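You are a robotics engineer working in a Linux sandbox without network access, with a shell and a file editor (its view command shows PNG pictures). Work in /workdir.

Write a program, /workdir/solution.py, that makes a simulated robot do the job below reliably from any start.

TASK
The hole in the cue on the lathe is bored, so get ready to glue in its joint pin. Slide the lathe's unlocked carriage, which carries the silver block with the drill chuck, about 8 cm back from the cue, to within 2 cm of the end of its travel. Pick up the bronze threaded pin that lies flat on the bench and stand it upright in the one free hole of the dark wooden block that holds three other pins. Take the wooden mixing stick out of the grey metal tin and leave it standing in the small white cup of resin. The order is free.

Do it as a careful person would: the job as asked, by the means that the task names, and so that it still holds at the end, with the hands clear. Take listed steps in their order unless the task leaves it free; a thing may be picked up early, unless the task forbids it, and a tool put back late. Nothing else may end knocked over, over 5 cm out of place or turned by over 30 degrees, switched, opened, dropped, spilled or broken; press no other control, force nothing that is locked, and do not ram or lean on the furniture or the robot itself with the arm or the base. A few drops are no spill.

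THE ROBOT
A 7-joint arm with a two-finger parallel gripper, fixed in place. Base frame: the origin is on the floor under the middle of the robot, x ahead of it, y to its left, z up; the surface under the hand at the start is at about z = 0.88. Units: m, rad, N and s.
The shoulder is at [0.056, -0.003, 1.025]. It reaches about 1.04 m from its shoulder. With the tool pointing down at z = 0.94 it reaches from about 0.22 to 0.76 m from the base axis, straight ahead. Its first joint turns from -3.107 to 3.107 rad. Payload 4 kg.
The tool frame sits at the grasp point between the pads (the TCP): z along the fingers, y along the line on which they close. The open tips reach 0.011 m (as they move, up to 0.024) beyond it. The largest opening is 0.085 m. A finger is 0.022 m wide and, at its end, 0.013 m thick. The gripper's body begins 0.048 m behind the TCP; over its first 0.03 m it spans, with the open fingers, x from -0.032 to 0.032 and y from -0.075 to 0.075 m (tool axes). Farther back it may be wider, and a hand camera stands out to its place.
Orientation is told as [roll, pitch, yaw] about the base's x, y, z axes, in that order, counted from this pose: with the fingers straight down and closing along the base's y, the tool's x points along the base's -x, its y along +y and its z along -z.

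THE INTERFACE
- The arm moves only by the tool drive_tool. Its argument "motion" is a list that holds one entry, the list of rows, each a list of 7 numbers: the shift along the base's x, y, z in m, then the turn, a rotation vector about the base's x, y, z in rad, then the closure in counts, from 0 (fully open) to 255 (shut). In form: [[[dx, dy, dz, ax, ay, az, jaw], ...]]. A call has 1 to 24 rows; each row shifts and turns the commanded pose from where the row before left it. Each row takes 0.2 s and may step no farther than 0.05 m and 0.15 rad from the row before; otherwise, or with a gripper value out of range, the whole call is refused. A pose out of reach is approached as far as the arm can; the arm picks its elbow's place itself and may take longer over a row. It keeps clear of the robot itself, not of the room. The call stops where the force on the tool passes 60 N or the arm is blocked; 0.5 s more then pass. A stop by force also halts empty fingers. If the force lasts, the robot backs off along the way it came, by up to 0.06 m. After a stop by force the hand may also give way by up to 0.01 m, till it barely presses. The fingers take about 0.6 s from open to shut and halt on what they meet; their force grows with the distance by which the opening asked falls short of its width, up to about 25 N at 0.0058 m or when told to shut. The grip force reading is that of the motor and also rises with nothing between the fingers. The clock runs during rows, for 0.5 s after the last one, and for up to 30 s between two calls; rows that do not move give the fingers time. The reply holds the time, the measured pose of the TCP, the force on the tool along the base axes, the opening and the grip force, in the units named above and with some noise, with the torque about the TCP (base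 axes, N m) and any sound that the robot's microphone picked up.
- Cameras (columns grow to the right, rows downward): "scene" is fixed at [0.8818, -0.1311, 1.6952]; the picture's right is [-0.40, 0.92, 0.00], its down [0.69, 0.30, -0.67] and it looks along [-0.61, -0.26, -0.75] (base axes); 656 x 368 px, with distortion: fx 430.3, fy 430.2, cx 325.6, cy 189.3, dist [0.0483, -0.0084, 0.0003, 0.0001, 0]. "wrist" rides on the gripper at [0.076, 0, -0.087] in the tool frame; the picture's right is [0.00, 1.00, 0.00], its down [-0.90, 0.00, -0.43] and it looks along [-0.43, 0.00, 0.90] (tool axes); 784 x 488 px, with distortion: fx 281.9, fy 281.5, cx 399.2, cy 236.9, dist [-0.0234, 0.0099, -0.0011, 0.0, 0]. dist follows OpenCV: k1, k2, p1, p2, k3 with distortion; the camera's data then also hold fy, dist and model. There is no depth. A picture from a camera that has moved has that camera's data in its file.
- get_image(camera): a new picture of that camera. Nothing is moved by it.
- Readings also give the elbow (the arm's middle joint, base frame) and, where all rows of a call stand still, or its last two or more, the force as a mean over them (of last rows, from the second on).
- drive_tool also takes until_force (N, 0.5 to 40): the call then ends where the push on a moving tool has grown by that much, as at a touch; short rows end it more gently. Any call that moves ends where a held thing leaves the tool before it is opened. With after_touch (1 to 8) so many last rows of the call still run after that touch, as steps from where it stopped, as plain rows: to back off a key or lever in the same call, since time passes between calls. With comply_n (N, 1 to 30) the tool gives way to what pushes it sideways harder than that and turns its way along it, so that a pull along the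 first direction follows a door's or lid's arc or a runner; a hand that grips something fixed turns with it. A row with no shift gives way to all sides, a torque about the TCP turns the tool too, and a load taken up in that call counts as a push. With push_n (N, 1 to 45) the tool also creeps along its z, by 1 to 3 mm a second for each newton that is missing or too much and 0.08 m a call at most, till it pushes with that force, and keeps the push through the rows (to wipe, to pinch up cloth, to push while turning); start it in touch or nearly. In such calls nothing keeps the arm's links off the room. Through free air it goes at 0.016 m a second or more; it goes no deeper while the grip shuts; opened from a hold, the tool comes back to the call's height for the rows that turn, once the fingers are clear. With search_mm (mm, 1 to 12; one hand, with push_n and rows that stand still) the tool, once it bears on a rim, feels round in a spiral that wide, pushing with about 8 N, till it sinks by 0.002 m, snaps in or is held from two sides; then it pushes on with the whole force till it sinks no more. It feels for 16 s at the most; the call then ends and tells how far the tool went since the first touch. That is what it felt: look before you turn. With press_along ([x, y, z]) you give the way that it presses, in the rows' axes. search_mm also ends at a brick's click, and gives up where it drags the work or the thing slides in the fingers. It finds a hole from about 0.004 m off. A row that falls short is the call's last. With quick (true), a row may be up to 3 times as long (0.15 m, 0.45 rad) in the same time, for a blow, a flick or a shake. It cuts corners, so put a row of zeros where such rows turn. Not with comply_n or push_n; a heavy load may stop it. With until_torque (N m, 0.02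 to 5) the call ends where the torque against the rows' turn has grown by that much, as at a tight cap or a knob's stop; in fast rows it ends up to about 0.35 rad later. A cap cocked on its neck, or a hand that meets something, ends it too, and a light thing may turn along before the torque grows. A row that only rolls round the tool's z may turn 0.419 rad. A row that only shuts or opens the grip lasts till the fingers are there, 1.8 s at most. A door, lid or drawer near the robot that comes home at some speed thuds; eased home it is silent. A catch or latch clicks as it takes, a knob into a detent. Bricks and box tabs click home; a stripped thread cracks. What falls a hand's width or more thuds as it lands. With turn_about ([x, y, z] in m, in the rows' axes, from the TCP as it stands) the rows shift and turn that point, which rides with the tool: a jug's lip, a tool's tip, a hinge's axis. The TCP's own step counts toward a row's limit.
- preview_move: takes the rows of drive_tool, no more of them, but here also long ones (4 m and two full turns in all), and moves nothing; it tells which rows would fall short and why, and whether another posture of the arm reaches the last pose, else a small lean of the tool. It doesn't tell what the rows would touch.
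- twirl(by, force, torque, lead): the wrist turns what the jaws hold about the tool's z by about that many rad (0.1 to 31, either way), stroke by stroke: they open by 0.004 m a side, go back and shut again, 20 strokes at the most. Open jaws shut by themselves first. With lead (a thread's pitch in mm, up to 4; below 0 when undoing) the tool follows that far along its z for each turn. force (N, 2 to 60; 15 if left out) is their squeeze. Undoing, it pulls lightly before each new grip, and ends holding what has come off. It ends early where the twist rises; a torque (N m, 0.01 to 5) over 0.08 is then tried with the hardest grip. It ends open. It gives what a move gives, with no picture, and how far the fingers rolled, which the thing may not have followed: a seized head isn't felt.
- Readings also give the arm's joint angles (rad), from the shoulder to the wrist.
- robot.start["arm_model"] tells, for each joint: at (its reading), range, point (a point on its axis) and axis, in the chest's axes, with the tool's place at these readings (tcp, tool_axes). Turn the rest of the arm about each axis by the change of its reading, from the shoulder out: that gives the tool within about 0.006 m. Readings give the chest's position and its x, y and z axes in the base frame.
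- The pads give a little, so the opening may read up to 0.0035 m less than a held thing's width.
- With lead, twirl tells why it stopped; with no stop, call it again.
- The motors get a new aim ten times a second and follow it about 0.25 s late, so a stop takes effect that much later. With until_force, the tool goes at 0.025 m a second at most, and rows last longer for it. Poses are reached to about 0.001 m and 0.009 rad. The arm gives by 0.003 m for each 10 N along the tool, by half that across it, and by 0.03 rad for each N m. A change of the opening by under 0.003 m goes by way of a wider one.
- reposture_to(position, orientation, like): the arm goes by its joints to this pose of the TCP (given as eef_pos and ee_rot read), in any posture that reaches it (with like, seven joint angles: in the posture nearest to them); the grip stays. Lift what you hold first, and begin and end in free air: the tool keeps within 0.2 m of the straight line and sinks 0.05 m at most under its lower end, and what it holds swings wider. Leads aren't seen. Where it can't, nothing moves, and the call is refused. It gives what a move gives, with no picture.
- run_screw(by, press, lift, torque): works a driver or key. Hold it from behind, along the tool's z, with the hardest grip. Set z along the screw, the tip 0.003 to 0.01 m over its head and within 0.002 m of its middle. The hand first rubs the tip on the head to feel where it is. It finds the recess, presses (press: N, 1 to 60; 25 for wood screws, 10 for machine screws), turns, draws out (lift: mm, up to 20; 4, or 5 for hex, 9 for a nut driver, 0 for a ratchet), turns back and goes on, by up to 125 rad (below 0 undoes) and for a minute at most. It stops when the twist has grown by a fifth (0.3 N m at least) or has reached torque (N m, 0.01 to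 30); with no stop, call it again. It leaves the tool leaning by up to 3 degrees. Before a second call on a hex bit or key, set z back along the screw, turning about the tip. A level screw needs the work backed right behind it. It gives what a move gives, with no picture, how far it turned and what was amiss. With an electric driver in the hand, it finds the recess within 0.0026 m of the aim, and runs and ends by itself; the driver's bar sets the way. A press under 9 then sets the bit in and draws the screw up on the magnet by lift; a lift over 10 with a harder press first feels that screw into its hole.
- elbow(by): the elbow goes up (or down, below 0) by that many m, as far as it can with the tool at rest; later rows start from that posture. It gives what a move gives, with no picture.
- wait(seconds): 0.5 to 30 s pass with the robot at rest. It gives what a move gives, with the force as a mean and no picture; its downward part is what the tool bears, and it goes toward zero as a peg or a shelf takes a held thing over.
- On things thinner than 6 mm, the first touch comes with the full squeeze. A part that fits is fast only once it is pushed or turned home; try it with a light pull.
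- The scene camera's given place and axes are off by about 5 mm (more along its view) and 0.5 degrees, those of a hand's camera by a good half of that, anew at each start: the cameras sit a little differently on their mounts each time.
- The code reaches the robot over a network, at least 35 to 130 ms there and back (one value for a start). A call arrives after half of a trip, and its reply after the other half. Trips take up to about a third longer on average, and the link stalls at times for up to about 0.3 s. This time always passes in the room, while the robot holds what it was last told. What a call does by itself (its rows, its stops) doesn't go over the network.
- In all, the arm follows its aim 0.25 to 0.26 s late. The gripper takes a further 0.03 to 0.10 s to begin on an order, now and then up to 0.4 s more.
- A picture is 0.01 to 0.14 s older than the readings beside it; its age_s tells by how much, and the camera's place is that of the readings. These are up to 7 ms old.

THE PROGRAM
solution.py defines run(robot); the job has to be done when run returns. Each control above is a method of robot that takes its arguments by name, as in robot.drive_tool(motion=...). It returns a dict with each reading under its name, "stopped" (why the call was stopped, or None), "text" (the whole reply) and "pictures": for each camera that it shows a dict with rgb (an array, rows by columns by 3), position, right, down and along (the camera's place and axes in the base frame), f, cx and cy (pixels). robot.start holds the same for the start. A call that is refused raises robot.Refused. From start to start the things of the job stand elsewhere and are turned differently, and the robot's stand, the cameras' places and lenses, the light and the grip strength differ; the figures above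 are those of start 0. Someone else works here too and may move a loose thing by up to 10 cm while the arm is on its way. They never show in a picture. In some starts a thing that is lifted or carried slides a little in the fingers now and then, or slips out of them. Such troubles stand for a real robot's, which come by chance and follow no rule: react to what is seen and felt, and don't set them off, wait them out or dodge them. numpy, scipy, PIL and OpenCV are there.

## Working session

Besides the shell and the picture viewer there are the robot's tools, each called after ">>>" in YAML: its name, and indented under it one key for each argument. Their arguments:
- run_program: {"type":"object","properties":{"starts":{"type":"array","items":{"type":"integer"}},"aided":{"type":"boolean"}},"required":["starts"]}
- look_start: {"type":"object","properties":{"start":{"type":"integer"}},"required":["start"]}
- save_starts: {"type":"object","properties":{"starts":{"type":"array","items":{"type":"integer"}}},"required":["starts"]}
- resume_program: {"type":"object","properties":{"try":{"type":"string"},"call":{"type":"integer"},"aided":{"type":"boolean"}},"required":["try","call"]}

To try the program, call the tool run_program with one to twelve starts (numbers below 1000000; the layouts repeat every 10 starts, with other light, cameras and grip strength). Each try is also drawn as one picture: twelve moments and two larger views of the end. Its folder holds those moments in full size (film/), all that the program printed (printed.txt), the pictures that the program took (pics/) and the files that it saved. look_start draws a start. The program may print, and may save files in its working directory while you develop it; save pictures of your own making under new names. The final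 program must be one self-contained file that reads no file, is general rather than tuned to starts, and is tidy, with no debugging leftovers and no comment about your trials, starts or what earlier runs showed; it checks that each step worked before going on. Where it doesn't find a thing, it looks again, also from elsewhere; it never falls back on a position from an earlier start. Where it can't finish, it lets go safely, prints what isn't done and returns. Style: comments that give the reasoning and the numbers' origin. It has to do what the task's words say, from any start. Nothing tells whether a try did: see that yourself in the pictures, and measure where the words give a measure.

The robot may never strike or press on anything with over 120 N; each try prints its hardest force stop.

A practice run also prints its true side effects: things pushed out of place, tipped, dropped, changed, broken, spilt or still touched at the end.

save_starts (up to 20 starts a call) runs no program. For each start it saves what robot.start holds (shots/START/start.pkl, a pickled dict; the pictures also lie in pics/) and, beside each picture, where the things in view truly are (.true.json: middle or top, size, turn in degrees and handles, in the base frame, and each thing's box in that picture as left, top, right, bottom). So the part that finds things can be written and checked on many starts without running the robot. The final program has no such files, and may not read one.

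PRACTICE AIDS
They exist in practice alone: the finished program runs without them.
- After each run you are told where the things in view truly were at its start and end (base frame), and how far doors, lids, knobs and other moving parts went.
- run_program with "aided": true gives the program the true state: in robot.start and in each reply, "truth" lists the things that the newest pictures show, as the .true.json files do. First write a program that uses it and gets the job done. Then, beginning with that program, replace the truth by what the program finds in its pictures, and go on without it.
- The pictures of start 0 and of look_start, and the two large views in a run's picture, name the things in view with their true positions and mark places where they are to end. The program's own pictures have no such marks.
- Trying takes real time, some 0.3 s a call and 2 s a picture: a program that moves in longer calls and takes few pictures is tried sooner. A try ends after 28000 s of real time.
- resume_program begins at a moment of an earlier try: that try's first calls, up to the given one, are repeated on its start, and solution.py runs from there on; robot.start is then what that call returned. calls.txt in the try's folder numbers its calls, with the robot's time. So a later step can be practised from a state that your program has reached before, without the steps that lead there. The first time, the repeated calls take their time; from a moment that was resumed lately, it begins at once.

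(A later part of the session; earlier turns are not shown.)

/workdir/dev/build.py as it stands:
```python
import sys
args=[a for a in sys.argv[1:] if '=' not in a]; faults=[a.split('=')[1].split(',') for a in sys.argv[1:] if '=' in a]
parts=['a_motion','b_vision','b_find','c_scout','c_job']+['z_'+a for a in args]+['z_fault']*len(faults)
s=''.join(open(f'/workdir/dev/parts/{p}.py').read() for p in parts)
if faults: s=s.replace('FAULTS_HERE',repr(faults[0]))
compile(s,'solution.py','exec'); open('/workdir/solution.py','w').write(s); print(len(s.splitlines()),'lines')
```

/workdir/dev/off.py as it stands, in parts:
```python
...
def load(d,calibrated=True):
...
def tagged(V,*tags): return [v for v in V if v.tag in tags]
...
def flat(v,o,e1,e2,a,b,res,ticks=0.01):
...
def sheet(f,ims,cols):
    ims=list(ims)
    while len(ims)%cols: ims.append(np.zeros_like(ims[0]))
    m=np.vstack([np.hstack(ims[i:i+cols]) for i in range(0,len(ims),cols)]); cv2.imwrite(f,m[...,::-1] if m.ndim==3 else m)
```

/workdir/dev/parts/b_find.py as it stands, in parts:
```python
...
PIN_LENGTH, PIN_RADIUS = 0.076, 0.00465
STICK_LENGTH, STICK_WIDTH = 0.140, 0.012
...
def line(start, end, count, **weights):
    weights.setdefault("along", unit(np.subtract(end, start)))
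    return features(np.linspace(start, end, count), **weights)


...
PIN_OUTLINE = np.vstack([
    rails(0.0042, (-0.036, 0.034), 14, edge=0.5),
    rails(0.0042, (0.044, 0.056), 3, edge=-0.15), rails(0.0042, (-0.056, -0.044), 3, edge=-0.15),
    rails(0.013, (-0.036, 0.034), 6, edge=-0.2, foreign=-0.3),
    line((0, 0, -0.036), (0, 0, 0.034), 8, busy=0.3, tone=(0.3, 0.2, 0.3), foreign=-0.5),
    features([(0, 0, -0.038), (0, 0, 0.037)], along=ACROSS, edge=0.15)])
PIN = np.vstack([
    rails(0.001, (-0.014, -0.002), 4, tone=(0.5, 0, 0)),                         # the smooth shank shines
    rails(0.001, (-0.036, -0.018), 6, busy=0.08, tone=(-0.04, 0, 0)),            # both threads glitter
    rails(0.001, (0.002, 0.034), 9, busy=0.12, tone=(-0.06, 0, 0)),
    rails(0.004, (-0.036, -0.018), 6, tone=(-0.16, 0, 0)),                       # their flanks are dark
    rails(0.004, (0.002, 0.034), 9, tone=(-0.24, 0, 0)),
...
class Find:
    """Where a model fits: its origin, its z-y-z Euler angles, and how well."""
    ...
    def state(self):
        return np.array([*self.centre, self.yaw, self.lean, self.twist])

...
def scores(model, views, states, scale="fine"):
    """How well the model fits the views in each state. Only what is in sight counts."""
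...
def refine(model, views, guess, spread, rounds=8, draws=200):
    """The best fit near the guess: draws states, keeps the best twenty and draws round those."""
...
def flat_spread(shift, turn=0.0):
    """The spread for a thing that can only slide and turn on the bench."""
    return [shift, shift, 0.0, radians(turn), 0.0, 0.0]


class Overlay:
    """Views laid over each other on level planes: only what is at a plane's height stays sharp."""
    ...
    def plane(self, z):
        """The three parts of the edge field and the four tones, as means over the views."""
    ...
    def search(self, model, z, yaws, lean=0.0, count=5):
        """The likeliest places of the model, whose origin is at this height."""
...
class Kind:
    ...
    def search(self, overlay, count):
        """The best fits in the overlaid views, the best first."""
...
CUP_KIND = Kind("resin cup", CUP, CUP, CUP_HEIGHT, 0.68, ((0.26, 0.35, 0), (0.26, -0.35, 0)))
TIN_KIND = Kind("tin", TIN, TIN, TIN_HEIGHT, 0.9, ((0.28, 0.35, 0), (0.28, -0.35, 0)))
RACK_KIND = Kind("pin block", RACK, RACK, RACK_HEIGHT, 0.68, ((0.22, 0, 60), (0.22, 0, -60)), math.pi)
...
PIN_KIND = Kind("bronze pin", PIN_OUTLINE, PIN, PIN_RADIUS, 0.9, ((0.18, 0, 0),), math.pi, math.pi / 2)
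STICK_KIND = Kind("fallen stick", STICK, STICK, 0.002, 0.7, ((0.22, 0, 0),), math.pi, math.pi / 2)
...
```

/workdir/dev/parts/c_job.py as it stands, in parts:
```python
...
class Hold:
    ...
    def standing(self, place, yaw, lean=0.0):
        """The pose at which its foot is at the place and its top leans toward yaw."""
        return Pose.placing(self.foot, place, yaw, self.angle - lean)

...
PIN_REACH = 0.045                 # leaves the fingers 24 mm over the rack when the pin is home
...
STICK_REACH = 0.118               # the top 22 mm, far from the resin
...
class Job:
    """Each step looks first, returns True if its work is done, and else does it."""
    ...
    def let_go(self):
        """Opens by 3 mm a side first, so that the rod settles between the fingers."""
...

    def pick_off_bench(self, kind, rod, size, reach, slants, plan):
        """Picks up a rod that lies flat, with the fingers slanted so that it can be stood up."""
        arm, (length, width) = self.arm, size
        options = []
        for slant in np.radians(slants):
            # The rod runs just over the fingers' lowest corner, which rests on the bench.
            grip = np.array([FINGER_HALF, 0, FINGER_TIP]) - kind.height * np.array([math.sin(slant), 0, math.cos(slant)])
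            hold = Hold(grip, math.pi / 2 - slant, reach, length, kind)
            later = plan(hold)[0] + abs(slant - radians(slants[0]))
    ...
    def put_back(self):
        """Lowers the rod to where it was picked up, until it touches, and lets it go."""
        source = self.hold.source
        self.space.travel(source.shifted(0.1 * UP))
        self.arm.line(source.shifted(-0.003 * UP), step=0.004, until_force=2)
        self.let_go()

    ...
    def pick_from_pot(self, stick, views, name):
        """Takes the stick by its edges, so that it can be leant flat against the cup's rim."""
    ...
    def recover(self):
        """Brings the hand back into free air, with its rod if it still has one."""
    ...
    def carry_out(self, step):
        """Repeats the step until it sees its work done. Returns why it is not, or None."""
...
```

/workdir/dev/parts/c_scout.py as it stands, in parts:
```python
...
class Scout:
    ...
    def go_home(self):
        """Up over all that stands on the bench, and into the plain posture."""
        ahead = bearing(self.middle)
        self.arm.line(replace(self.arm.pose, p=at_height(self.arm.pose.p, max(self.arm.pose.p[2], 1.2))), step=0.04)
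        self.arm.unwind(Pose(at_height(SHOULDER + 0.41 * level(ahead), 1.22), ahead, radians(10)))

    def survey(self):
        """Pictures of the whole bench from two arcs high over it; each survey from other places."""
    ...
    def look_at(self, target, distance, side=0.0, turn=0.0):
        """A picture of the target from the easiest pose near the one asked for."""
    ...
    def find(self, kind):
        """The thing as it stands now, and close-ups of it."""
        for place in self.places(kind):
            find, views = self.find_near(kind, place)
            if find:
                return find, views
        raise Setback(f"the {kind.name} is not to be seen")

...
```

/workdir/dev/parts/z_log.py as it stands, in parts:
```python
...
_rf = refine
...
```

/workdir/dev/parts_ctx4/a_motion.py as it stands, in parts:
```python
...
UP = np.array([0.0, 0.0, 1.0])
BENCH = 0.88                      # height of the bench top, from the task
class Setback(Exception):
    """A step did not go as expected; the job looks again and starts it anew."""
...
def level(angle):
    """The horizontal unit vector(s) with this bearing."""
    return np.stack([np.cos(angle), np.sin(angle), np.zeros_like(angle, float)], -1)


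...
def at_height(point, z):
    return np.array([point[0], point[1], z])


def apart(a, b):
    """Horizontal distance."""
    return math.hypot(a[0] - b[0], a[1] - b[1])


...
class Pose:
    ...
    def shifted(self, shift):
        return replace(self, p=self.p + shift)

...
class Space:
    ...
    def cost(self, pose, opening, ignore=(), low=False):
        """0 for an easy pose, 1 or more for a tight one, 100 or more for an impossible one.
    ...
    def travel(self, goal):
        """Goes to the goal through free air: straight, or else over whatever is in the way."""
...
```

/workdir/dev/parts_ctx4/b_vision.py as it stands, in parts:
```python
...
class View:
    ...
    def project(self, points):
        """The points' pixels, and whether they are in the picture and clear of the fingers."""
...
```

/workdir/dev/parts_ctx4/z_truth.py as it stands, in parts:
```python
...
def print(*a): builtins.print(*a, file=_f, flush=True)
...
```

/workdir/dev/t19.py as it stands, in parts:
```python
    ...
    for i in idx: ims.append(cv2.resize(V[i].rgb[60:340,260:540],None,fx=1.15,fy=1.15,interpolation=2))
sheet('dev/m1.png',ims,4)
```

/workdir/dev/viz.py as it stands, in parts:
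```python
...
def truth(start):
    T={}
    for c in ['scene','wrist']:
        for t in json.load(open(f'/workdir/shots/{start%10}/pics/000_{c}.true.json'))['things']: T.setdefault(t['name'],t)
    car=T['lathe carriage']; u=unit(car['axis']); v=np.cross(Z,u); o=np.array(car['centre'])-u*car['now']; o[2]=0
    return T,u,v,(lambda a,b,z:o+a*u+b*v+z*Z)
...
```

>>> run_program:
  starts: [50,53]
  aided: true

```text
start 50: the program ran to its end; ended at 811 s after 473 calls; force stops 0; side effects: none; picture: runs/022_start50/film.png
truly, at the start (base frame, m): lathe carriage middle [0.668, -0.419, 0.966], slid to 0.08 (shut 0.0, open 0.11); bronze joint pin middle [-0.01, -0.388, 0.885], turned 0.0 degrees; free hole of the pin block top [0.189, -0.41, 0.887], turned -90.0 degrees; wooden mixing stick middle [0.28, -0.632, 0.953], turned 0.0 degrees; mixing cup middle [0.211, -0.504, 0.905], turned -130.0 degrees; clamp jaw middle [0.554, -0.422, 1.02], turned to -0.3 degrees (shut -25.0, open 20.0); readout on-off button middle [0.575, -0.392, 1.017], slid to -0.0 (shut 0.0, open 0.002); readout unit button middle [0.575, -0.401, 1.017], slid to -0.0 (shut 0.0, open 0.002); three-wing lock knob middle [0.634, -0.434, 1.091], turned to 0.0 degrees (shut 0.0, open 120.0); carriage thumbscrew middle [0.645, -0.376, 1.024], turned to 90.0 degrees (shut 0.0, open 120.0); cross slide middle [0.638, -0.426, 1.032], slid to -0.0 (shut 0.0, open 0.008); clamp jaw middle [0.558, -0.506, 1.012], turned to -0.9 degrees (shut -23.0, open 20.0); cross feed wheel middle [0.646, -0.29, 0.96], turned to -0.0 degrees (shut 0.0, open 1440.0); spring clamp middle [0.557, -0.506, 0.992], turned -157.0 degrees; wooden shim middle [0.582, -0.494, 1.0], turned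 -90.0 degrees; brass joint pin middle [0.163, -0.41, 0.926], turned -90.0 degrees
truly, at the end (base frame, m): lathe carriage middle [0.589, -0.419, 0.966], slid to 0.0009 (shut 0.0, open 0.11); bronze joint pin middle [0.145, -0.424, 0.913], turned -25.0 degrees; free hole of the pin block top [0.189, -0.41, 0.887], turned -90.0 degrees; wooden mixing stick middle [0.261, -0.537, 0.881], turned 166.0 degrees; mixing cup middle [0.211, -0.504, 0.905], turned -130.0 degrees; steel joint pin middle [0.137, -0.41, 0.926], turned -90.0 degrees; steel joint pin middle [0.111, -0.41, 0.926], turned -90.0 degrees; brass joint pin middle [0.164, -0.411, 0.926], turned -89.0 degrees; drilled pin block middle [0.15, -0.41, 0.894], turned -90.0 degrees; cork sanding block middle [0.12, -0.59, 0.893], turned -15.0 degrees; clamp jaw middle [0.475, -0.422, 1.02], turned to -0.3 degrees (shut -25.0, open 20.0); felt buffing pad middle [-0.01, -0.58, 0.902], turned -90.0 degrees; tin of mixing sticks middle [0.28, -0.61, 0.915], turned -90.0 degrees; clamp jaw middle [0.479, -0.506, 1.012], turned to -0.9 degrees (shut -23.0, open 20.0)
truly, parts that move: lathe carriage slides from 0 (shut) to 110 (open) mm: 80 at the start, 0.1 to 80 on the way, 0.9 at the end; clamp jaw turns from -25 (shut) to 20 (open) degrees: -0.3 at the start, -0.3 to -0.2 on the way, -0.2 at the end; readout on-off button slides from 0 (shut) to 2 (open) mm: -0 at the start, -0 to -0 on the way, -0 at the end; readout unit button slides from 0 (shut) to 2 (open) mm: -0 at the start, -0 to -0 on the way, -0 at the end; three-wing lock knob turns from 0 (shut) to 120 (open) degrees: 0 at the start, 0 to 0 on the way, 0 at the end; carriage thumbscrew turns from 0 (shut) to 120 (open) degrees: 90 at the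 start, 90 to 90 on the way, 90 at the end; cross slide slides from 0 (shut) to 8 (open) mm: -0 at the start, -0 to -0 on the way, -0 at the end; clamp jaw turns from -23 (shut) to 20 (open) degrees: -0.9 at the start, -0.9 to -0.9 on the way, -0.9 at the end
setback: the fingers are empty
setback: the bronze pin is not to be seen
setback: the bronze pin is not to be seen
setback: the bronze pin is not to be seen
setback: the bronze pin is not to be seen
setback: the bronze pin is not to be seen
setback: the bronze pin is not to be seen
Not done: the pin in its hole (the bronze pin is not to be seen).
Done: the carriage slid back.
setback: the fingers are empty
setback: the fallen stick is not to be seen
setback: the fallen stick is not to be seen
setback: the fallen stick is not to be seen
setback: the fallen stick is not to be seen
setback: the fallen stick is not to be seen
setback: the fallen stick is not to be seen
Not done: the stick in the resin (the fallen stick is not to be seen).

start 53: the program ran to its end; ended at 828 s after 450 calls; force stops 0; side effects: none; picture: runs/022_start53/film.png
truly, at the start (base frame, m): lathe carriage middle [0.768, 0.177, 0.966], slid to 0.08 (shut 0.0, open 0.11); bronze joint pin middle [0.267, -0.281, 0.885], turned 45.0 degrees; free hole of the pin block top [0.424, -0.156, 0.887], turned -45.0 degrees; wooden mixing stick middle [0.645, -0.249, 0.953], turned 45.0 degrees; mixing cup middle [0.218, -0.363, 0.905], turned -9.0 degrees; steel joint pin middle [0.368, -0.211, 0.926], turned -45.0 degrees; steel joint pin middle [0.387, -0.193, 0.926], turned -45.0 degrees; brass joint pin middle [0.405, -0.174, 0.926], turned -45.0 degrees; drilled pin block middle [0.396, -0.184, 0.894],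 turned -45.0 degrees; felt buffing pad middle [0.403, -0.417, 0.902], turned -45.0 degrees; cork sanding block middle [0.502, -0.332, 0.893], turned 30.0 degrees; wax tin lid middle [0.41, -0.566, 0.905], turned -45.0 degrees; tin of cue wax middle [0.41, -0.566, 0.892], turned -45.0 degrees; paper towel middle [0.277, -0.646, 0.886]
truly, at the end (base frame, m): lathe carriage middle [0.713, 0.121, 0.966], slid to 0.0013 (shut 0.0, open 0.11); bronze joint pin middle [0.565, -0.22, 0.885], turned -4.0 degrees; free hole of the pin block top [0.424, -0.156, 0.887], turned -45.0 degrees; wooden mixing stick middle [0.456, -0.386, 0.881], turned 32.0 degrees; mixing cup middle [0.218, -0.363, 0.905], turned -9.0 degrees; steel joint pin middle [0.368, -0.211, 0.926], turned -45.0 degrees; steel joint pin middle [0.387, -0.193, 0.926], turned -45.0 degrees; brass joint pin middle [0.405, -0.174, 0.926], turned -45.0 degrees; drilled pin block middle [0.396, -0.184, 0.894], turned -45.0 degrees; felt buffing pad middle [0.403, -0.417, 0.902], turned -45.0 degrees; cork sanding block middle [0.502, -0.332, 0.893], turned 30.0 degrees; wax tin lid middle [0.41, -0.566, 0.905], turned -45.0 degrees
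truly, parts that move: lathe carriage slides from 0 (shut) to 110 (open) mm: 80 at the start, 0 to 80 on the way, 1.3 at the end; clamp jaw turns from -25 (shut) to 20 (open) degrees: -0.3 at the start, -0.3 to -0.3 on the way, -0.3 at the end; clamp jaw turns from -25 (shut) to 20 (open) degrees: -0.3 at the start, -0.3 to -0.2 on the way, -0.2 at the end; three-wing lock knob turns from 0 (shut) to 120 (open) degrees: 0 at the start, 0 to 0 on the way, 0 at the end; clamp jaw turns from -23 (shut) to 20 (open) degrees: -0.9 at the start, -0.9 to -0.9 on the way, -0.9 at the end; cross slide slides from 0 (shut) to 8 (open) mm: -0 at the start, -0 to -0 on the way, -0 at the end; carriage thumbscrew turns from 0 (shut) to 120 (open) degrees: 90 at the start, 90 to 90 on the way, 90 at the end; cross feed wheel turns from 0 (shut) to 1440 (open) degrees: -0 at the start, -0 to -0 on the way, -0 at the end
setback: the fingers are empty
setback: the bronze pin is not to be seen
setback: the bronze pin is not to be seen
setback: the bronze pin is not to be seen
setback: the bronze pin is not to be seen
setback: the bronze pin is not to be seen
setback: the bronze pin is not to be seen
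Not done: the pin in its hole (the bronze pin is not to be seen).
Done: the carriage slid back.
setback: the fingers are empty
setback: the fallen stick is not to be seen
setback: the fallen stick is not to be seen
setback: the fallen stick is not to be seen
setback: the fallen stick is not to be seen
setback: the fallen stick is not to be seen
setback: the fallen stick is not to be seen
Not done: the stick in the resin (the fallen stick is not to be seen).
```

```bash
cd /workdir; for d in runs/022_start*; do echo == $d; grep -E "FAULT|empty|SOUND|moved.*(bronze|mixing stick)|bronze pin [Sc]|fallen stick [Sc]|stop.*held|left" $d/log.txt | cut -c1-150 | awk '/FAULT/{n=0} n++<13' ; done
cat > dev/t24.py <<'EOF'
import sys; sys.path.insert(0,'dev')
from off import *
ims=[]
for d in sorted(glob.glob('runs/022_*')):
    eye,V=load(d)
    for name,tag in (('bronze joint pin','pin'),('wooden mixing stick','stick')):
        c=np.array(V[-1].truth[name]['centre']); n=0
        for i,v in enumerate(V):
            px,ok=v.project(c[None]); x,y=px[0].astype(int)
            if v.tag==tag and ok[0] and np.linalg.norm(np.array(v.truth[name]['centre'])-c)<0.005 and 100<x<680 and 60<y<400 and n<2:
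                im=cv2.getRectSubPix(v.rgb,(200,160),(float(x),float(y))); im=cv2.resize(im,None,fx=1.55,fy=1.55,interpolation=2); cv2.putText(im,'%s %d'%(d[-2:],i),(3,13),0,0.5,(255,255,0)); ims.append(im); n+=1
sheet('dev/m1.png',ims,4)
EOF
python dev/t24.py
```

```text
== runs/022_start50
  #13 bronze pin S 0.75 0.30 0.22 [-0.01  -0.388] -90
  #14 bronze pin c 1.50 0.36 0.33 [-0.01  -0.388] -91
FAULT droppin
   empty width 0.0002
SETBACK the fingers are empty t 146.3 w 0.0002 p [ 0.238 -0.336  0.997]
  #20 bronze pin c 0.67 0.30 0.27 [ 0.167 -0.326] 1
  #21 bronze pin c 1.05 0.30 0.29 [ 0.084 -0.445] 47
  #22 bronze pin c 0.69 0.40 0.26 [ 0.154 -0.426] -117
  #31 bronze pin S 0.33 0.21 0.11 [-0.118 -0.556] -179
  #34 bronze pin c 0.68 0.33 0.31 [ 0.166 -0.334] 1
  #35 bronze pin c 0.44 0.27 0.26 [ 0.27  -0.326] -179
  #44 bronze pin S 0.30 0.29 0.19 [-0.117 -0.555] -179
  #47 bronze pin c 0.61 0.25 0.25 [ 0.161 -0.333] 177
  #56 bronze pin S 0.30 0.22 0.13 [-0.117 -0.554] -179
  #59 bronze pin c 0.58 0.29 0.26 [ 0.16  -0.332] 175
FAULT dropstick
   empty width 0.0
SETBACK the fingers are empty t 605.5 w 0.0 p [ 0.196 -0.453  1.077]
  #93 fallen stick c 0.58 0.56 0.54 [ 0.145 -0.338] 0
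  #94 fallen stick c 0.57 0.56 0.53 [ 0.26  -0.337] 0
  #95 fallen stick c 0.57 0.57 0.57 [ 0.298 -0.337] 0
  #100 fallen stick c 0.58 0.58 0.55 [ 0.134 -0.338] 0
  #101 fallen stick c 0.60 0.59 0.58 [ 0.262 -0.337] 0
  #102 fallen stick c 0.61 0.60 0.58 [ 0.299 -0.337] -1
  #107 fallen stick c 0.57 0.57 0.51 [ 0.133 -0.339] 0
  #108 fallen stick c 0.59 0.59 0.55 [ 0.132 -0.337] 0
  #113 fallen stick c 0.56 0.55 0.53 [ 0.143 -0.339] 0
  #114 fallen stick c 0.59 0.58 0.56 [ 0.104 -0.337] 0
== runs/022_start53
  #13 bronze pin S 0.71 0.43 0.24 [ 0.268 -0.281] -45
  #14 bronze pin c 1.45 1.18 0.49 [ 0.267 -0.28 ] -45
FAULT droppin
   empty width 0.0003
SETBACK the fingers are empty t 141.8 w 0.0003 p [ 0.446 -0.066  0.998]
  #20 bronze pin c 0.75 0.39 0.37 [ 0.375 -0.097] 44
  #21 bronze pin c 0.61 0.34 0.29 [ 0.423 -0.037] 45
  #30 bronze pin S 0.47 0.32 0.22 [ 0.114 -0.675] 44
  #33 bronze pin c 0.79 0.34 0.33 [ 0.375 -0.097] 44
  #34 bronze pin c 0.75 0.58 0.29 [ 0.428 -0.042] 48
  #35 bronze pin c 0.55 0.44 0.36 [ 0.394 -0.077] -137
  #44 bronze pin S 0.51 0.30 0.25 [ 0.116 -0.681] 47
  #47 bronze pin c 0.61 0.35 0.32 [ 0.371 -0.09 ] 45
  #56 bronze pin S 0.66 0.47 0.26 [ 0.566 -0.22 ] -95
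  #57 bronze pin c 0.41 0.41 0.33 [ 0.656 -0.141] 45
FAULT dropstick
   empty width 0.0
SETBACK the fingers are empty t 633.0 w 0.0 p [ 0.191 -0.335  1.077]
  #98 fallen stick c 0.44 0.42 0.40 [ 0.185 -0.288] 44
  #103 fallen stick c 0.41 0.40 0.39 [ 0.185 -0.288] 44
  #108 fallen stick c 0.39 0.39 0.38 [ 0.161 -0.315] 46
  #113 fallen stick c 0.45 0.44 0.43 [ 0.185 -0.29 ] 45
  #118 fallen stick c 0.40 0.39 0.39 [ 0.299 -0.178] 44
  #123 fallen stick c 0.45 0.43 0.41 [ 0.299 -0.177] 44
```

View /workdir/dev/m1.png

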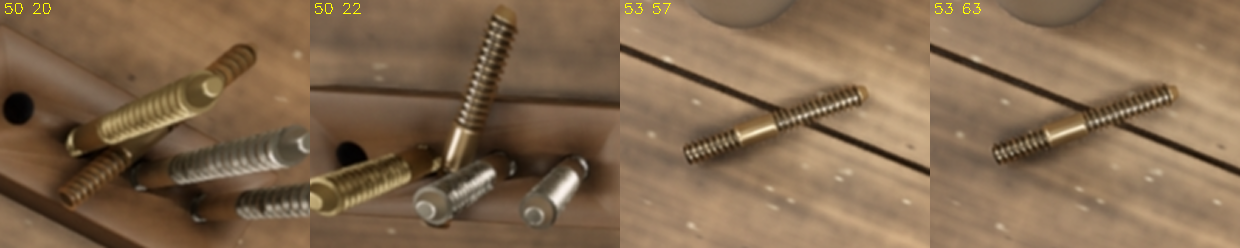

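```bash
cd /workdir; cat > dev/t25.py <<'EOF'
import sys; sys.path.insert(0,'dev')
from off import *
eye,V=load('runs/022_start53'); c=np.array([0.566,-0.22,BENCH+PIN_RADIUS])
for i in (57,63):
    v=V[i]; o=Overlay([v],c,0.13)
    g=o.search(PIN_OUTLINE,c[2],np.arange(0,math.pi,radians(7.5)),math.pi/2,8)
    print([('%.2f'%f.score,int(1000*apart(f.centre,c)),round(math.degrees(f.yaw))) for f in g])
    for end in (0,math.pi):
        f=refine(PIN,[v],Find(c,radians(-95)+end,math.pi/2),flat_spread(0.0025,4)); print('%.2f'%f.score,f.centre,np.degrees(f.yaw), '%.2f'%scores(PIN_OUTLINE,[v],f.state[None])[0])
    o2=Overlay([v],c,0.003); print(o2.search(PIN_OUTLINE,c[2],np.arange(0,math.pi,radians(7.5)),math.pi/2,1))
P=o.plane(c[2]); n=len(P[0])//2
sheet('dev/m1.png',[cv2.resize(np.clip(128+128*p[n-50:n+50,n-50:n+50],0,255).astype(np.uint8),None,fx=3,fy=3) for p in P],4)
print([ (i,v.tag) for i,v in enumerate(V)][55:70])
EOF
python dev/t25.py; grep -n "bronze pin [Sc]" runs/022_start53/log.txt | sed -n 10,30p | cut -c1-100
```

```text
[('0.56', 108, 120), ('0.47', 181, 60), ('0.42', 129, 22), ('0.41', 115, 60), ('0.40', 90, 112), ('0.38', 46, 30), ('0.38', 70, 37), ('0.36', 124, 37)]
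1.12 [ 0.565 -0.219  0.885] -92.54239199484886 0.46
0.59 [ 0.565 -0.217  0.885] 87.5792612018247 0.47
[Find(centre=array([ 0.564, -0.222,  0.885]), yaw=np.float64(1.7016960206944711), lean=1.5707963267948966, twist=0.0, score=0.3209112882614136)]
[('0.55', 108, 120), ('0.46', 181, 60), ('0.40', 132, 22), ('0.40', 114, 60), ('0.38', 90, 112), ('0.38', 48, 30), ('0.35', 70, 37), ('0.34', 124, 37)]
1.06 [ 0.566 -0.219  0.885] -93.27087312803843 0.46
0.58 [ 0.565 -0.216  0.885] 87.55507541756336 0.35
[Find(centre=array([ 0.564, -0.222,  0.885]), yaw=np.float64(1.7016960206944711), lean=1.5707963267948966, twist=0.0, score=0.3030720055103302)]
[(55, 'survey'), (56, 'survey'), (57, 'pin'), (58, 'rack'), (59, 'rack'), (60, 'pin'), (61, 'pin'), (62, 'pin'), (63, 'pin'), (64, 'survey'), (65, 'survey'), (66, 'survey'), (67, 'survey'), (68, 'survey'), (69, 'survey')]
31:  #47 bronze pin c 0.61 0.35 0.32 [ 0.371 -0.09 ] 45
32:  #56 bronze pin S 0.66 0.47 0.26 [ 0.566 -0.22 ] -95
33:  #57 bronze pin c 0.41 0.41 0.33 [ 0.656 -0.141] 45
36:  #60 bronze pin c 0.78 0.37 0.31 [ 0.374 -0.098] 44
37:  #61 bronze pin c 0.63 0.63 0.29 [ 0.425 -0.035] 45
38:  #62 bronze pin c 0.54 0.27 0.21 [ 0.39 -0.07] 45
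39:  #63 bronze pin c 0.44 0.40 0.23 [ 0.44  -0.355] -131
40:  #72 bronze pin S 0.51 0.33 0.20 [ 0.118 -0.68 ] 46
43:  #75 bronze pin c 0.70 0.30 0.27 [ 0.376 -0.097] 43
44:  #76 bronze pin c 0.63 0.58 0.30 [ 0.423 -0.037] 45
45:  #77 bronze pin c 0.58 0.28 0.28 [ 0.39  -0.071] 45
48:  #80 bronze pin c 0.74 0.40 0.36 [ 0.376 -0.097] 44
49:  #81 bronze pin c 0.73 0.61 0.30 [ 0.428 -0.042] 46
50:  #82 bronze pin c 0.54 0.45 0.38 [ 0.394 -0.067] 45
```

View /workdir/dev/m1.png

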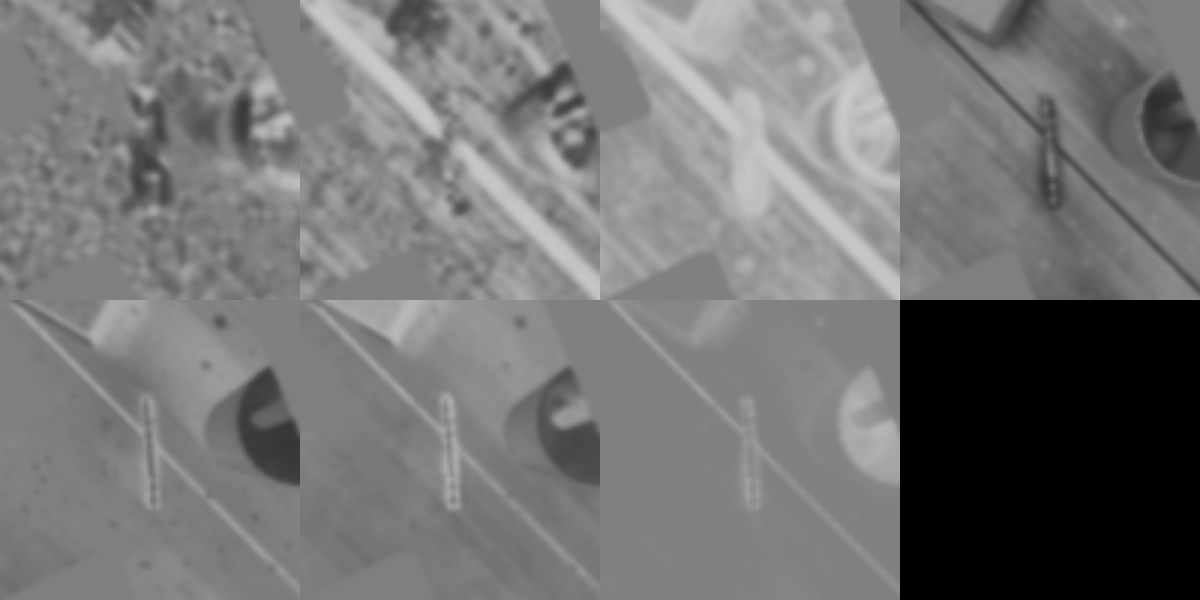

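```bash
cd /workdir; cat > dev/parts/z_data.py <<'EOF'


# ---- dev: lay the rods at random places and take pictures
_rf2 = refine
def refine(model, views, guess, spread, *a, **k):
    if sys._getframe(1).f_code.co_name == 'pick_off_bench': return replace(guess, score=1.0)
    return _rf(model, views, guess, spread, *a, **k)
TAG = ['?']
_tag0 = _tag
def _tag():
    f = sys._getframe(2)
    return 'survey' if f.f_code.co_name == 'survey' else ('pre' if f.f_code.co_name == 'pick_off_bench' else '') + TAG[0]
def _run(robot):
    job = Job(robot); arm, scout, space = job.arm, job.scout, job.space
    job.carry_out(job.look_round); rng = np.random.default_rng(int(abs(scout.eye.mount[0]) * 1e7))
    scout.find(RACK_KIND); scout.find(CUP_KIND)
    b = scout.known['carriage']; u = level(b.yaw); w = np.cross(UP, u); o = at_height(b.centre - 0.0572 * u + 0.0084 * w, BENCH)
    names = {PIN_KIND: 'bronze joint pin', STICK_KIND: 'wooden mixing stick'}
    def true(kind):
        t = TRUE[names[kind]]; return Find(at_height(t['centre'], BENCH + kind.height), radians(t['yaw'] - 90), math.pi / 2)
    def spot(kind, hold, lean):
        for _ in range(3000):
            p = o + rng.uniform(-0.85, -0.3) * u + rng.uniform(-0.25, 0.1) * w; yaw = rng.uniform(0, math.tau)
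            ends = [p + s * hold.length / 2 * level(yaw) for s in (-1, 0, 1)]
            if any(apart(t.get('centre', t.get('top')), e) < (0.09 if 'towel' in n or 'wax' in n or 'block' in n or 'stick' in n else 0.06) for n, t in TRUE.items() if n != names[kind] for e in ends): continue
            if max((e - o) @ w for e in ends) > 0.12: continue
            pose = hold.standing(ends[0] + (kind.height + 0.0015) * UP, yaw, lean)
            if space.cost(pose, 0.03, low=True) + space.cost(pose.shifted(0.07 * UP), 0.03, low=True) < 1.5: return pose
        raise Setback('no spot')
    def lay(kind, lean=math.pi / 2):
        pose = spot(kind, job.hold, lean); space.travel(pose.shifted(0.07 * UP)); arm.line(pose.shifted(0.01 * UP)); arm.line(pose, step=0.002, until_force=2); job.let_go()
        TAG[0] = 'x'; scout.look_at(pose.p + pose.axes @ np.array([-0.03, 0, 0.02]), 0.25)
    TAG[0] = 'x'; _, views = scout.find(TIN_KIND); job.pick_from_pot(scout.sticks['tin'], views, 'stick in the tin'); lay(STICK_KIND, radians(70))
    for k in range(6):
        for kind, size, reach, slants in ((PIN_KIND, (PIN_LENGTH, 2 * PIN_RADIUS), PIN_REACH, (30,)), (STICK_KIND, (STICK_LENGTH, STICK_WIDTH), STICK_REACH, (15, 0, 30))):
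            try:
                if arm.twisted: scout.go_home()
                TAG[0] = kind.name.split()[-1]
                scout.look_at(true(kind).centre + 0.03 * rng.random() * level(rng.uniform(0, 6.3)), *kind.sights[0])
                scout.look_at(true(kind).centre + 0.03 * rng.random() * level(rng.uniform(0, 6.3)), 0.2, 0, 70)
                job.pick_off_bench(kind, true(kind), size, reach, slants, lambda hold: (0,))
                lay(kind)
            except Setback:
                job.recover()
                if job.hold: job.put_back()
        if k % 2 == 0: scout.leads_to = lambda kind: []; scout.survey()
EOF
python dev/build.py log data
```

```text
1422 lines
```

>>> run_program:
  starts: [62,67,70]
  aided: true

```text
start 62: the program ran to its end; ended at 836 s after 493 calls; force stops 0; side effects: none; picture: runs/023_start62/film.png
truly, at the start (base frame, m): lathe carriage middle [0.419, 0.568, 0.966], slid to 0.08 (shut 0.0, open 0.11); bronze joint pin middle [0.388, -0.11, 0.885], turned 90.0 degrees; free hole of the pin block top [0.41, 0.089, 0.887], turned 0.0 degrees; wooden mixing stick middle [0.632, 0.18, 0.953], turned 90.0 degrees; mixing cup middle [0.283, -0.112, 0.905], turned 170.0 degrees; steel joint pin middle [0.41, 0.011, 0.926], turned 0.0 degrees; steel joint pin middle [0.41, 0.037, 0.926], turned 0.0 degrees; brass joint pin middle [0.41, 0.063, 0.926], turned 0.0 degrees; drilled pin block middle [0.41, 0.05, 0.894], turned 0.0 degrees; felt buffing pad middle [0.58, -0.11, 0.902], turned 0.0 degrees; cork sanding block middle [0.59, 0.02, 0.893], turned 75.0 degrees
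truly, at the end (base frame, m): lathe carriage middle [0.419, 0.568, 0.966], slid to 0.08 (shut 0.0, open 0.11); bronze joint pin middle [0.481, -0.238, 0.885], turned -140.0 degrees; free hole of the pin block top [0.41, 0.089, 0.887], turned 0.0 degrees; wooden mixing stick middle [0.344, -0.096, 0.881], turned 157.0 degrees; mixing cup middle [0.283, -0.112, 0.905], turned 170.0 degrees; steel joint pin middle [0.41, 0.011, 0.926], turned 0.0 degrees; steel joint pin middle [0.41, 0.037, 0.926], turned 0.0 degrees; brass joint pin middle [0.41, 0.063, 0.926], turned 0.0 degrees; drilled pin block middle [0.41, 0.05, 0.894], turned 0.0 degrees; felt buffing pad middle [0.58, -0.11, 0.902], turned 0.0 degrees; cork sanding block middle [0.59, 0.02, 0.893], turned 75.0 degrees; tin of mixing sticks middle [0.61, 0.18, 0.915], turned 0.0 degrees; wax tin lid middle [0.69, -0.21, 0.905], turned 0.0 degrees; tin of cue wax middle [0.69, -0.21, 0.892], turned 0.0 degrees; paper towel middle [0.652, -0.36, 0.886]
truly, parts that move: lathe carriage slides from 0 (shut) to 110 (open) mm: 80 at the start, 80 to 80 on the way, 80 at the end; clamp jaw turns from -25 (shut) to 20 (open) degrees: -0.3 at the start, -0.3 to -0.3 on the way, -0.3 at the end; clamp jaw turns from -23 (shut) to 20 (open) degrees: -0.9 at the start, -0.9 to -0.9 on the way, -0.9 at the end; three-wing lock knob turns from 0 (shut) to 120 (open) degrees: 0 at the start, 0 to 0 on the way, 0 at the end; cross slide slides from 0 (shut) to 8 (open) mm: -0 at the start, -0 to -0 on the way, -0 at the end; readout zero button slides from 0 (shut) to 2 (open) mm: -0 at the start, -0 to -0 on the way, -0 at the end; readout unit button slides from 0 (shut) to 2 (open) mm: -0 at the start, -0 to -0 on the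 way, -0 at the end; readout on-off button slides from 0 (shut) to 2 (open) mm: -0 at the start, -0 to -0 on the way, -0 at the end
setback: the fingers missed the fallen stick

start 67: the program ran to its end; ended at 825 s after 490 calls; force stops 0; side effects: none; picture: runs/023_start67/film.png
truly, at the start (base frame, m): lathe carriage middle [0.768, 0.177, 0.966], slid to 0.08 (shut 0.0, open 0.11); bronze joint pin middle [0.267, -0.281, 0.885], turned 45.0 degrees; free hole of the pin block top [0.424, -0.156, 0.887], turned -45.0 degrees; wooden mixing stick middle [0.645, -0.249, 0.953], turned 45.0 degrees; mixing cup middle [0.499, -0.177, 0.905], turned 49.0 degrees; readout on-off button middle [0.683, 0.13, 1.017], slid to -0.0 (shut 0.0, open 0.002); readout unit button middle [0.69, 0.124, 1.017], slid to -0.0 (shut 0.0, open 0.002); clamp jaw middle [0.69, 0.093, 1.02], turned to -0.3 degrees (shut -25.0, open 20.0); readout zero button middle [0.696, 0.117, 1.017], slid to -0.0 (shut 0.0, open 0.002); cross feed wheel middle [0.662, 0.252, 0.96], turned to -0.0 degrees (shut 0.0, open 1440.0); carriage thumbscrew middle [0.721, 0.191, 1.024], turned to 90.0 degrees (shut 0.0, open 120.0); spring clamp middle [0.69, 0.093, 0.995], turned -118.0 degrees; three-wing lock knob middle [0.755, 0.142, 1.091], turned to 0.0 degrees (shut 0.0, open 120.0); cross slide middle [0.752, 0.15, 1.032], slid to -0.0 (shut 0.0, open 0.008); carriage feed wheel middle [0.724, 0.315, 0.96], turned to 576.0 degrees (shut 0.0, open 792.0); drill chuck middle [0.799, 0.185, 1.056], slid to 0.0 (shut 0.0, open 0.04)
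truly, at the end (base frame, m): lathe carriage middle [0.768, 0.177, 0.966], slid to 0.08 (shut 0.0, open 0.11); bronze joint pin middle [0.303, -0.267, 0.885], turned 165.0 degrees; free hole of the pin block top [0.424, -0.156, 0.887], turned -45.0 degrees; wooden mixing stick middle [0.353, -0.345, 0.881], turned -50.0 degrees; mixing cup middle [0.499, -0.177, 0.905], turned 49.0 degrees; steel joint pin middle [0.368, -0.211, 0.926], turned -45.0 degrees; steel joint pin middle [0.387, -0.193, 0.926], turned -45.0 degrees; felt buffing pad middle [0.403, -0.417, 0.902], turned -45.0 degrees; brass joint pin middle [0.405, -0.174, 0.926], turned -45.0 degrees; drilled pin block middle [0.396, -0.184, 0.894], turned -45.0 degrees; cork sanding block middle [0.502, -0.332, 0.893], turned 30.0 degrees; wax tin lid middle [0.41, -0.566, 0.905], turned -45.0 degrees; tin of cue wax middle [0.41, -0.566, 0.892], turned -45.0 degrees; tin of mixing sticks middle [0.629, -0.233, 0.915], turned -45.0 degrees; paper towel middle [0.277, -0.646, 0.886]
truly, parts that move: lathe carriage slides from 0 (shut) to 110 (open) mm: 80 at the start, 80 to 80 on the way, 80 at the end; readout on-off button slides from 0 (shut) to 2 (open) mm: -0 at the start, -0 to -0 on the way, -0 at the end; readout unit button slides from 0 (shut) to 2 (open) mm: -0 at the start, -0 to -0 on the way, -0 at the end; clamp jaw turns from -25 (shut) to 20 (open) degrees: -0.3 at the start, -0.3 to -0.3 on the way, -0.3 at the end; readout zero button slides from 0 (shut) to 2 (open) mm: -0 at the start, -0 to -0 on the way, -0 at the end; cross feed wheel turns from 0 (shut) to 1440 (open) degrees: -0 at the start, -0 to -0 on the way, -0 at the end; carriage thumbscrew turns from 0 (shut) to 120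 (open) degrees: 90 at the start, 90 to 90 on the way, 90 at the end; three-wing lock knob turns from 0 (shut) to 120 (open) degrees: 0 at the start, 0 to 0 on the way, 0 at the end
setback: the fingers missed the fallen stick

start 70: the program ran to its end; ended at 770 s after 476 calls; force stops 0; side effects: none; picture: runs/023_start70/film.png
truly, at the start (base frame, m): lathe carriage middle [0.668, -0.419, 0.966], slid to 0.08 (shut 0.0, open 0.11); bronze joint pin middle [-0.01, -0.388, 0.885], turned 0.0 degrees; free hole of the pin block top [0.189, -0.41, 0.887], turned -90.0 degrees; wooden mixing stick middle [0.28, -0.632, 0.953], turned 0.0 degrees; mixing cup middle [0.211, -0.504, 0.905], turned -130.0 degrees; brass joint pin middle [0.163, -0.41, 0.926], turned -90.0 degrees; steel joint pin middle [0.137, -0.41, 0.926], turned -90.0 degrees; clamp jaw middle [0.554, -0.422, 1.02], turned to -0.3 degrees (shut -25.0, open 20.0); steel joint pin middle [0.111, -0.41, 0.926], turned -90.0 degrees; drilled pin block middle [0.15, -0.41, 0.894], turned -90.0 degrees; spring clamp middle [0.554, -0.422, 0.995], turned -163.0 degrees; three-wing lock knob middle [0.634, -0.434, 1.091], turned to 0.0 degrees (shut 0.0, open 120.0); carriage thumbscrew middle [0.645, -0.376, 1.024], turned to 90.0 degrees (shut 0.0, open 120.0); clamp jaw middle [0.558, -0.506, 1.012], turned to -0.9 degrees (shut -23.0, open 20.0); cross slide middle [0.638, -0.426, 1.032], slid to -0.0 (shut 0.0, open 0.008); spring clamp middle [0.557, -0.506, 0.992], turned -157.0 degrees
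truly, at the end (base frame, m): lathe carriage middle [0.668, -0.419, 0.966], slid to 0.08 (shut 0.0, open 0.11); bronze joint pin middle [-0.017, -0.507, 0.885], turned -56.0 degrees; free hole of the pin block top [0.189, -0.41, 0.887], turned -90.0 degrees; wooden mixing stick middle [-0.16, -0.471, 0.886], turned -24.0 degrees; mixing cup middle [0.211, -0.504, 0.905], turned -130.0 degrees; paper towel middle [-0.261, -0.652, 0.886]; felt buffing pad middle [-0.01, -0.58, 0.902], turned -90.0 degrees; wax tin lid middle [-0.11, -0.69, 0.905], turned -90.0 degrees; tin of cue wax middle [-0.11, -0.69, 0.892], turned -90.0 degrees; steel joint pin middle [0.111, -0.41, 0.926], turned -90.0 degrees; cork sanding block middle [0.12, -0.59, 0.893], turned -15.0 degrees; steel joint pin middle [0.137, -0.41, 0.926], turned -90.0 degrees; drilled pin block middle [0.15, -0.41, 0.894], turned -90.0 degrees; brass joint pin middle [0.163, -0.41, 0.926], turned -90.0 degrees; kitchen scale middle [-0.45, -0.75, 0.889], turned 180.0 degrees; hand brush middle [-0.6, -0.55, 0.919], turned -2.0 degrees
truly, parts that move: lathe carriage slides from 0 (shut) to 110 (open) mm: 80 at the start, 80 to 80 on the way, 80 at the end; clamp jaw turns from -25 (shut) to 20 (open) degrees: -0.3 at the start, -0.3 to -0.3 on the way, -0.3 at the end; three-wing lock knob turns from 0 (shut) to 120 (open) degrees: 0 at the start, 0 to 0 on the way, 0 at the end; carriage thumbscrew turns from 0 (shut) to 120 (open) degrees: 90 at the start, 90 to 90 on the way, 90 at the end; clamp jaw turns from -23 (shut) to 20 (open) degrees: -0.9 at the start, -0.9 to -0.9 on the way, -0.9 at the end; cross slide slides from 0 (shut) to 8 (open) mm: -0 at the start, -0 to -0 on the way, -0 at the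 end; clamp jaw turns from -25 (shut) to 20 (open) degrees: -0.3 at the start, -0.3 to -0.3 on the way, -0.3 at the end; readout on-off button slides from 0 (shut) to 2 (open) mm: -0 at the start, -0 to -0 on the way, -0 at the end
setback: the fingers missed the fallen stick
setback: a move stopped: stopped in row 24: the held thing left the tool; the commanded pose is now the measured one
setback: the fingers missed the fallen stick
setback: the fingers missed the fallen stick
```

```bash
cd /workdir
for d in runs/023_*; do echo == $d; grep -E "grasp|SETBACK|SOUND" $d/log.txt | sed 's/ angle.*//; s/ p \[.*//; s/ *grasp //; s/bronze //; s/fallen //' | cut -c1-90 | tr '\n' ';'; echo; done; grep -B4 -A3 "left the tool" runs/023_start70/log.txt | cut -c1-170
cat > dev/t26.py <<'EOF'
import sys; sys.path.insert(0,'dev')
from off import *
ims=[]
for d in sorted(glob.glob('runs/023_*')):
    eye,V=load(d)
    for tag,name,L in (('pin','bronze joint pin',0.076),('stick','wooden mixing stick',0.14)):
        for v in tagged(V,tag)[::2]:
            t=v.truth[name]; a=level(radians(t['yaw']-90)); c=np.array(t['centre']); s=0.0005 if tag=='pin' else 0.0008
            im=flat(v,c,a,np.cross(a,UP),(-105*s,105*s-1e-6),(-30*s,30*s-1e-6),s,0); cv2.putText(im,'%d %d'%(t['yaw'],t.get('tilt',-1)),(1,10),0,0.35,(255,255,0)); ims.append(im)
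sheet('dev/m1.png',ims,6)
EOF
python dev/t26.py
```

```text
== runs/023_start62
stick 0.012;pin 0.0091;stick 0.0119;pin 0.009;stick 0.0121;pin 0.0094;stick 0.012;pin 0.009;stick 0.0118;pin 0.0092;stick 0.0123;pin 0.0092;SETBACK the fingers missed the stick t 831.6 w 0.0;
== runs/023_start67
stick 0.012;pin 0.009;stick 0.0122;pin 0.0092;stick 0.0121;pin 0.009;SETBACK the fingers missed the stick t 473.2 w 0.0;pin 0.0089;stick 0.0113;pin 0.0092;stick 0.012;pin 0.0091;stick 0.0123;
== runs/023_start70
stick 0.012;pin 0.0092;stick 0.0122;pin 0.0089;stick 0.0122;pin 0.0094;SETBACK the fingers missed the stick t 440.8 w 0.0;pin 0.009;stick 0.0122;SETBACK a move stopped: stopped in row 24: the held thing left the tool; the commanded pos;pin 0.0096;SETBACK the fingers missed the stick t 660.5 w 0.0;pin 0.0092;SETBACK the fingers missed the stick t 766.3 w 0.0;
     grasp bronze pin 0.009 angle 60 tilt -30
  [moved] x bronze joint pin [-0.077, -0.344, 0.885] -75.0 -> [-0.056, -0.414, 0.885] 158.0 90 
     stop  stopped in row 9: the  short [ 0.  -0.  -3.8] w 0.0274 F [0.9 1.2 0.1]
     grasp fallen stick 0.0122 angle 75 tilt -15
     stop  stopped in row 24: the held thing left the tool; the commanded pose is now the measured one short [-1.7 -1.2  0.5] w 0.0000 F [-0.7  0.4 -0.1]
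SETBACK a move stopped: stopped in row 24: the held thing left the tool; the commanded pose is now the measured one t 580.9 w 0.0 p [-0.209 -0.438  0.975]
  [moved] pin wooden mixing stick [-0.205, -0.433, 0.881] 95.0 -> [-0.16, -0.471, 0.886] -24.0 90 
     plan pick up the bronze pin 1.01
     stop  stopped in row 9: the  short [ 0.5  0.6 -4. ] w 0.0240 F [0.8 0.1 0.7]
```

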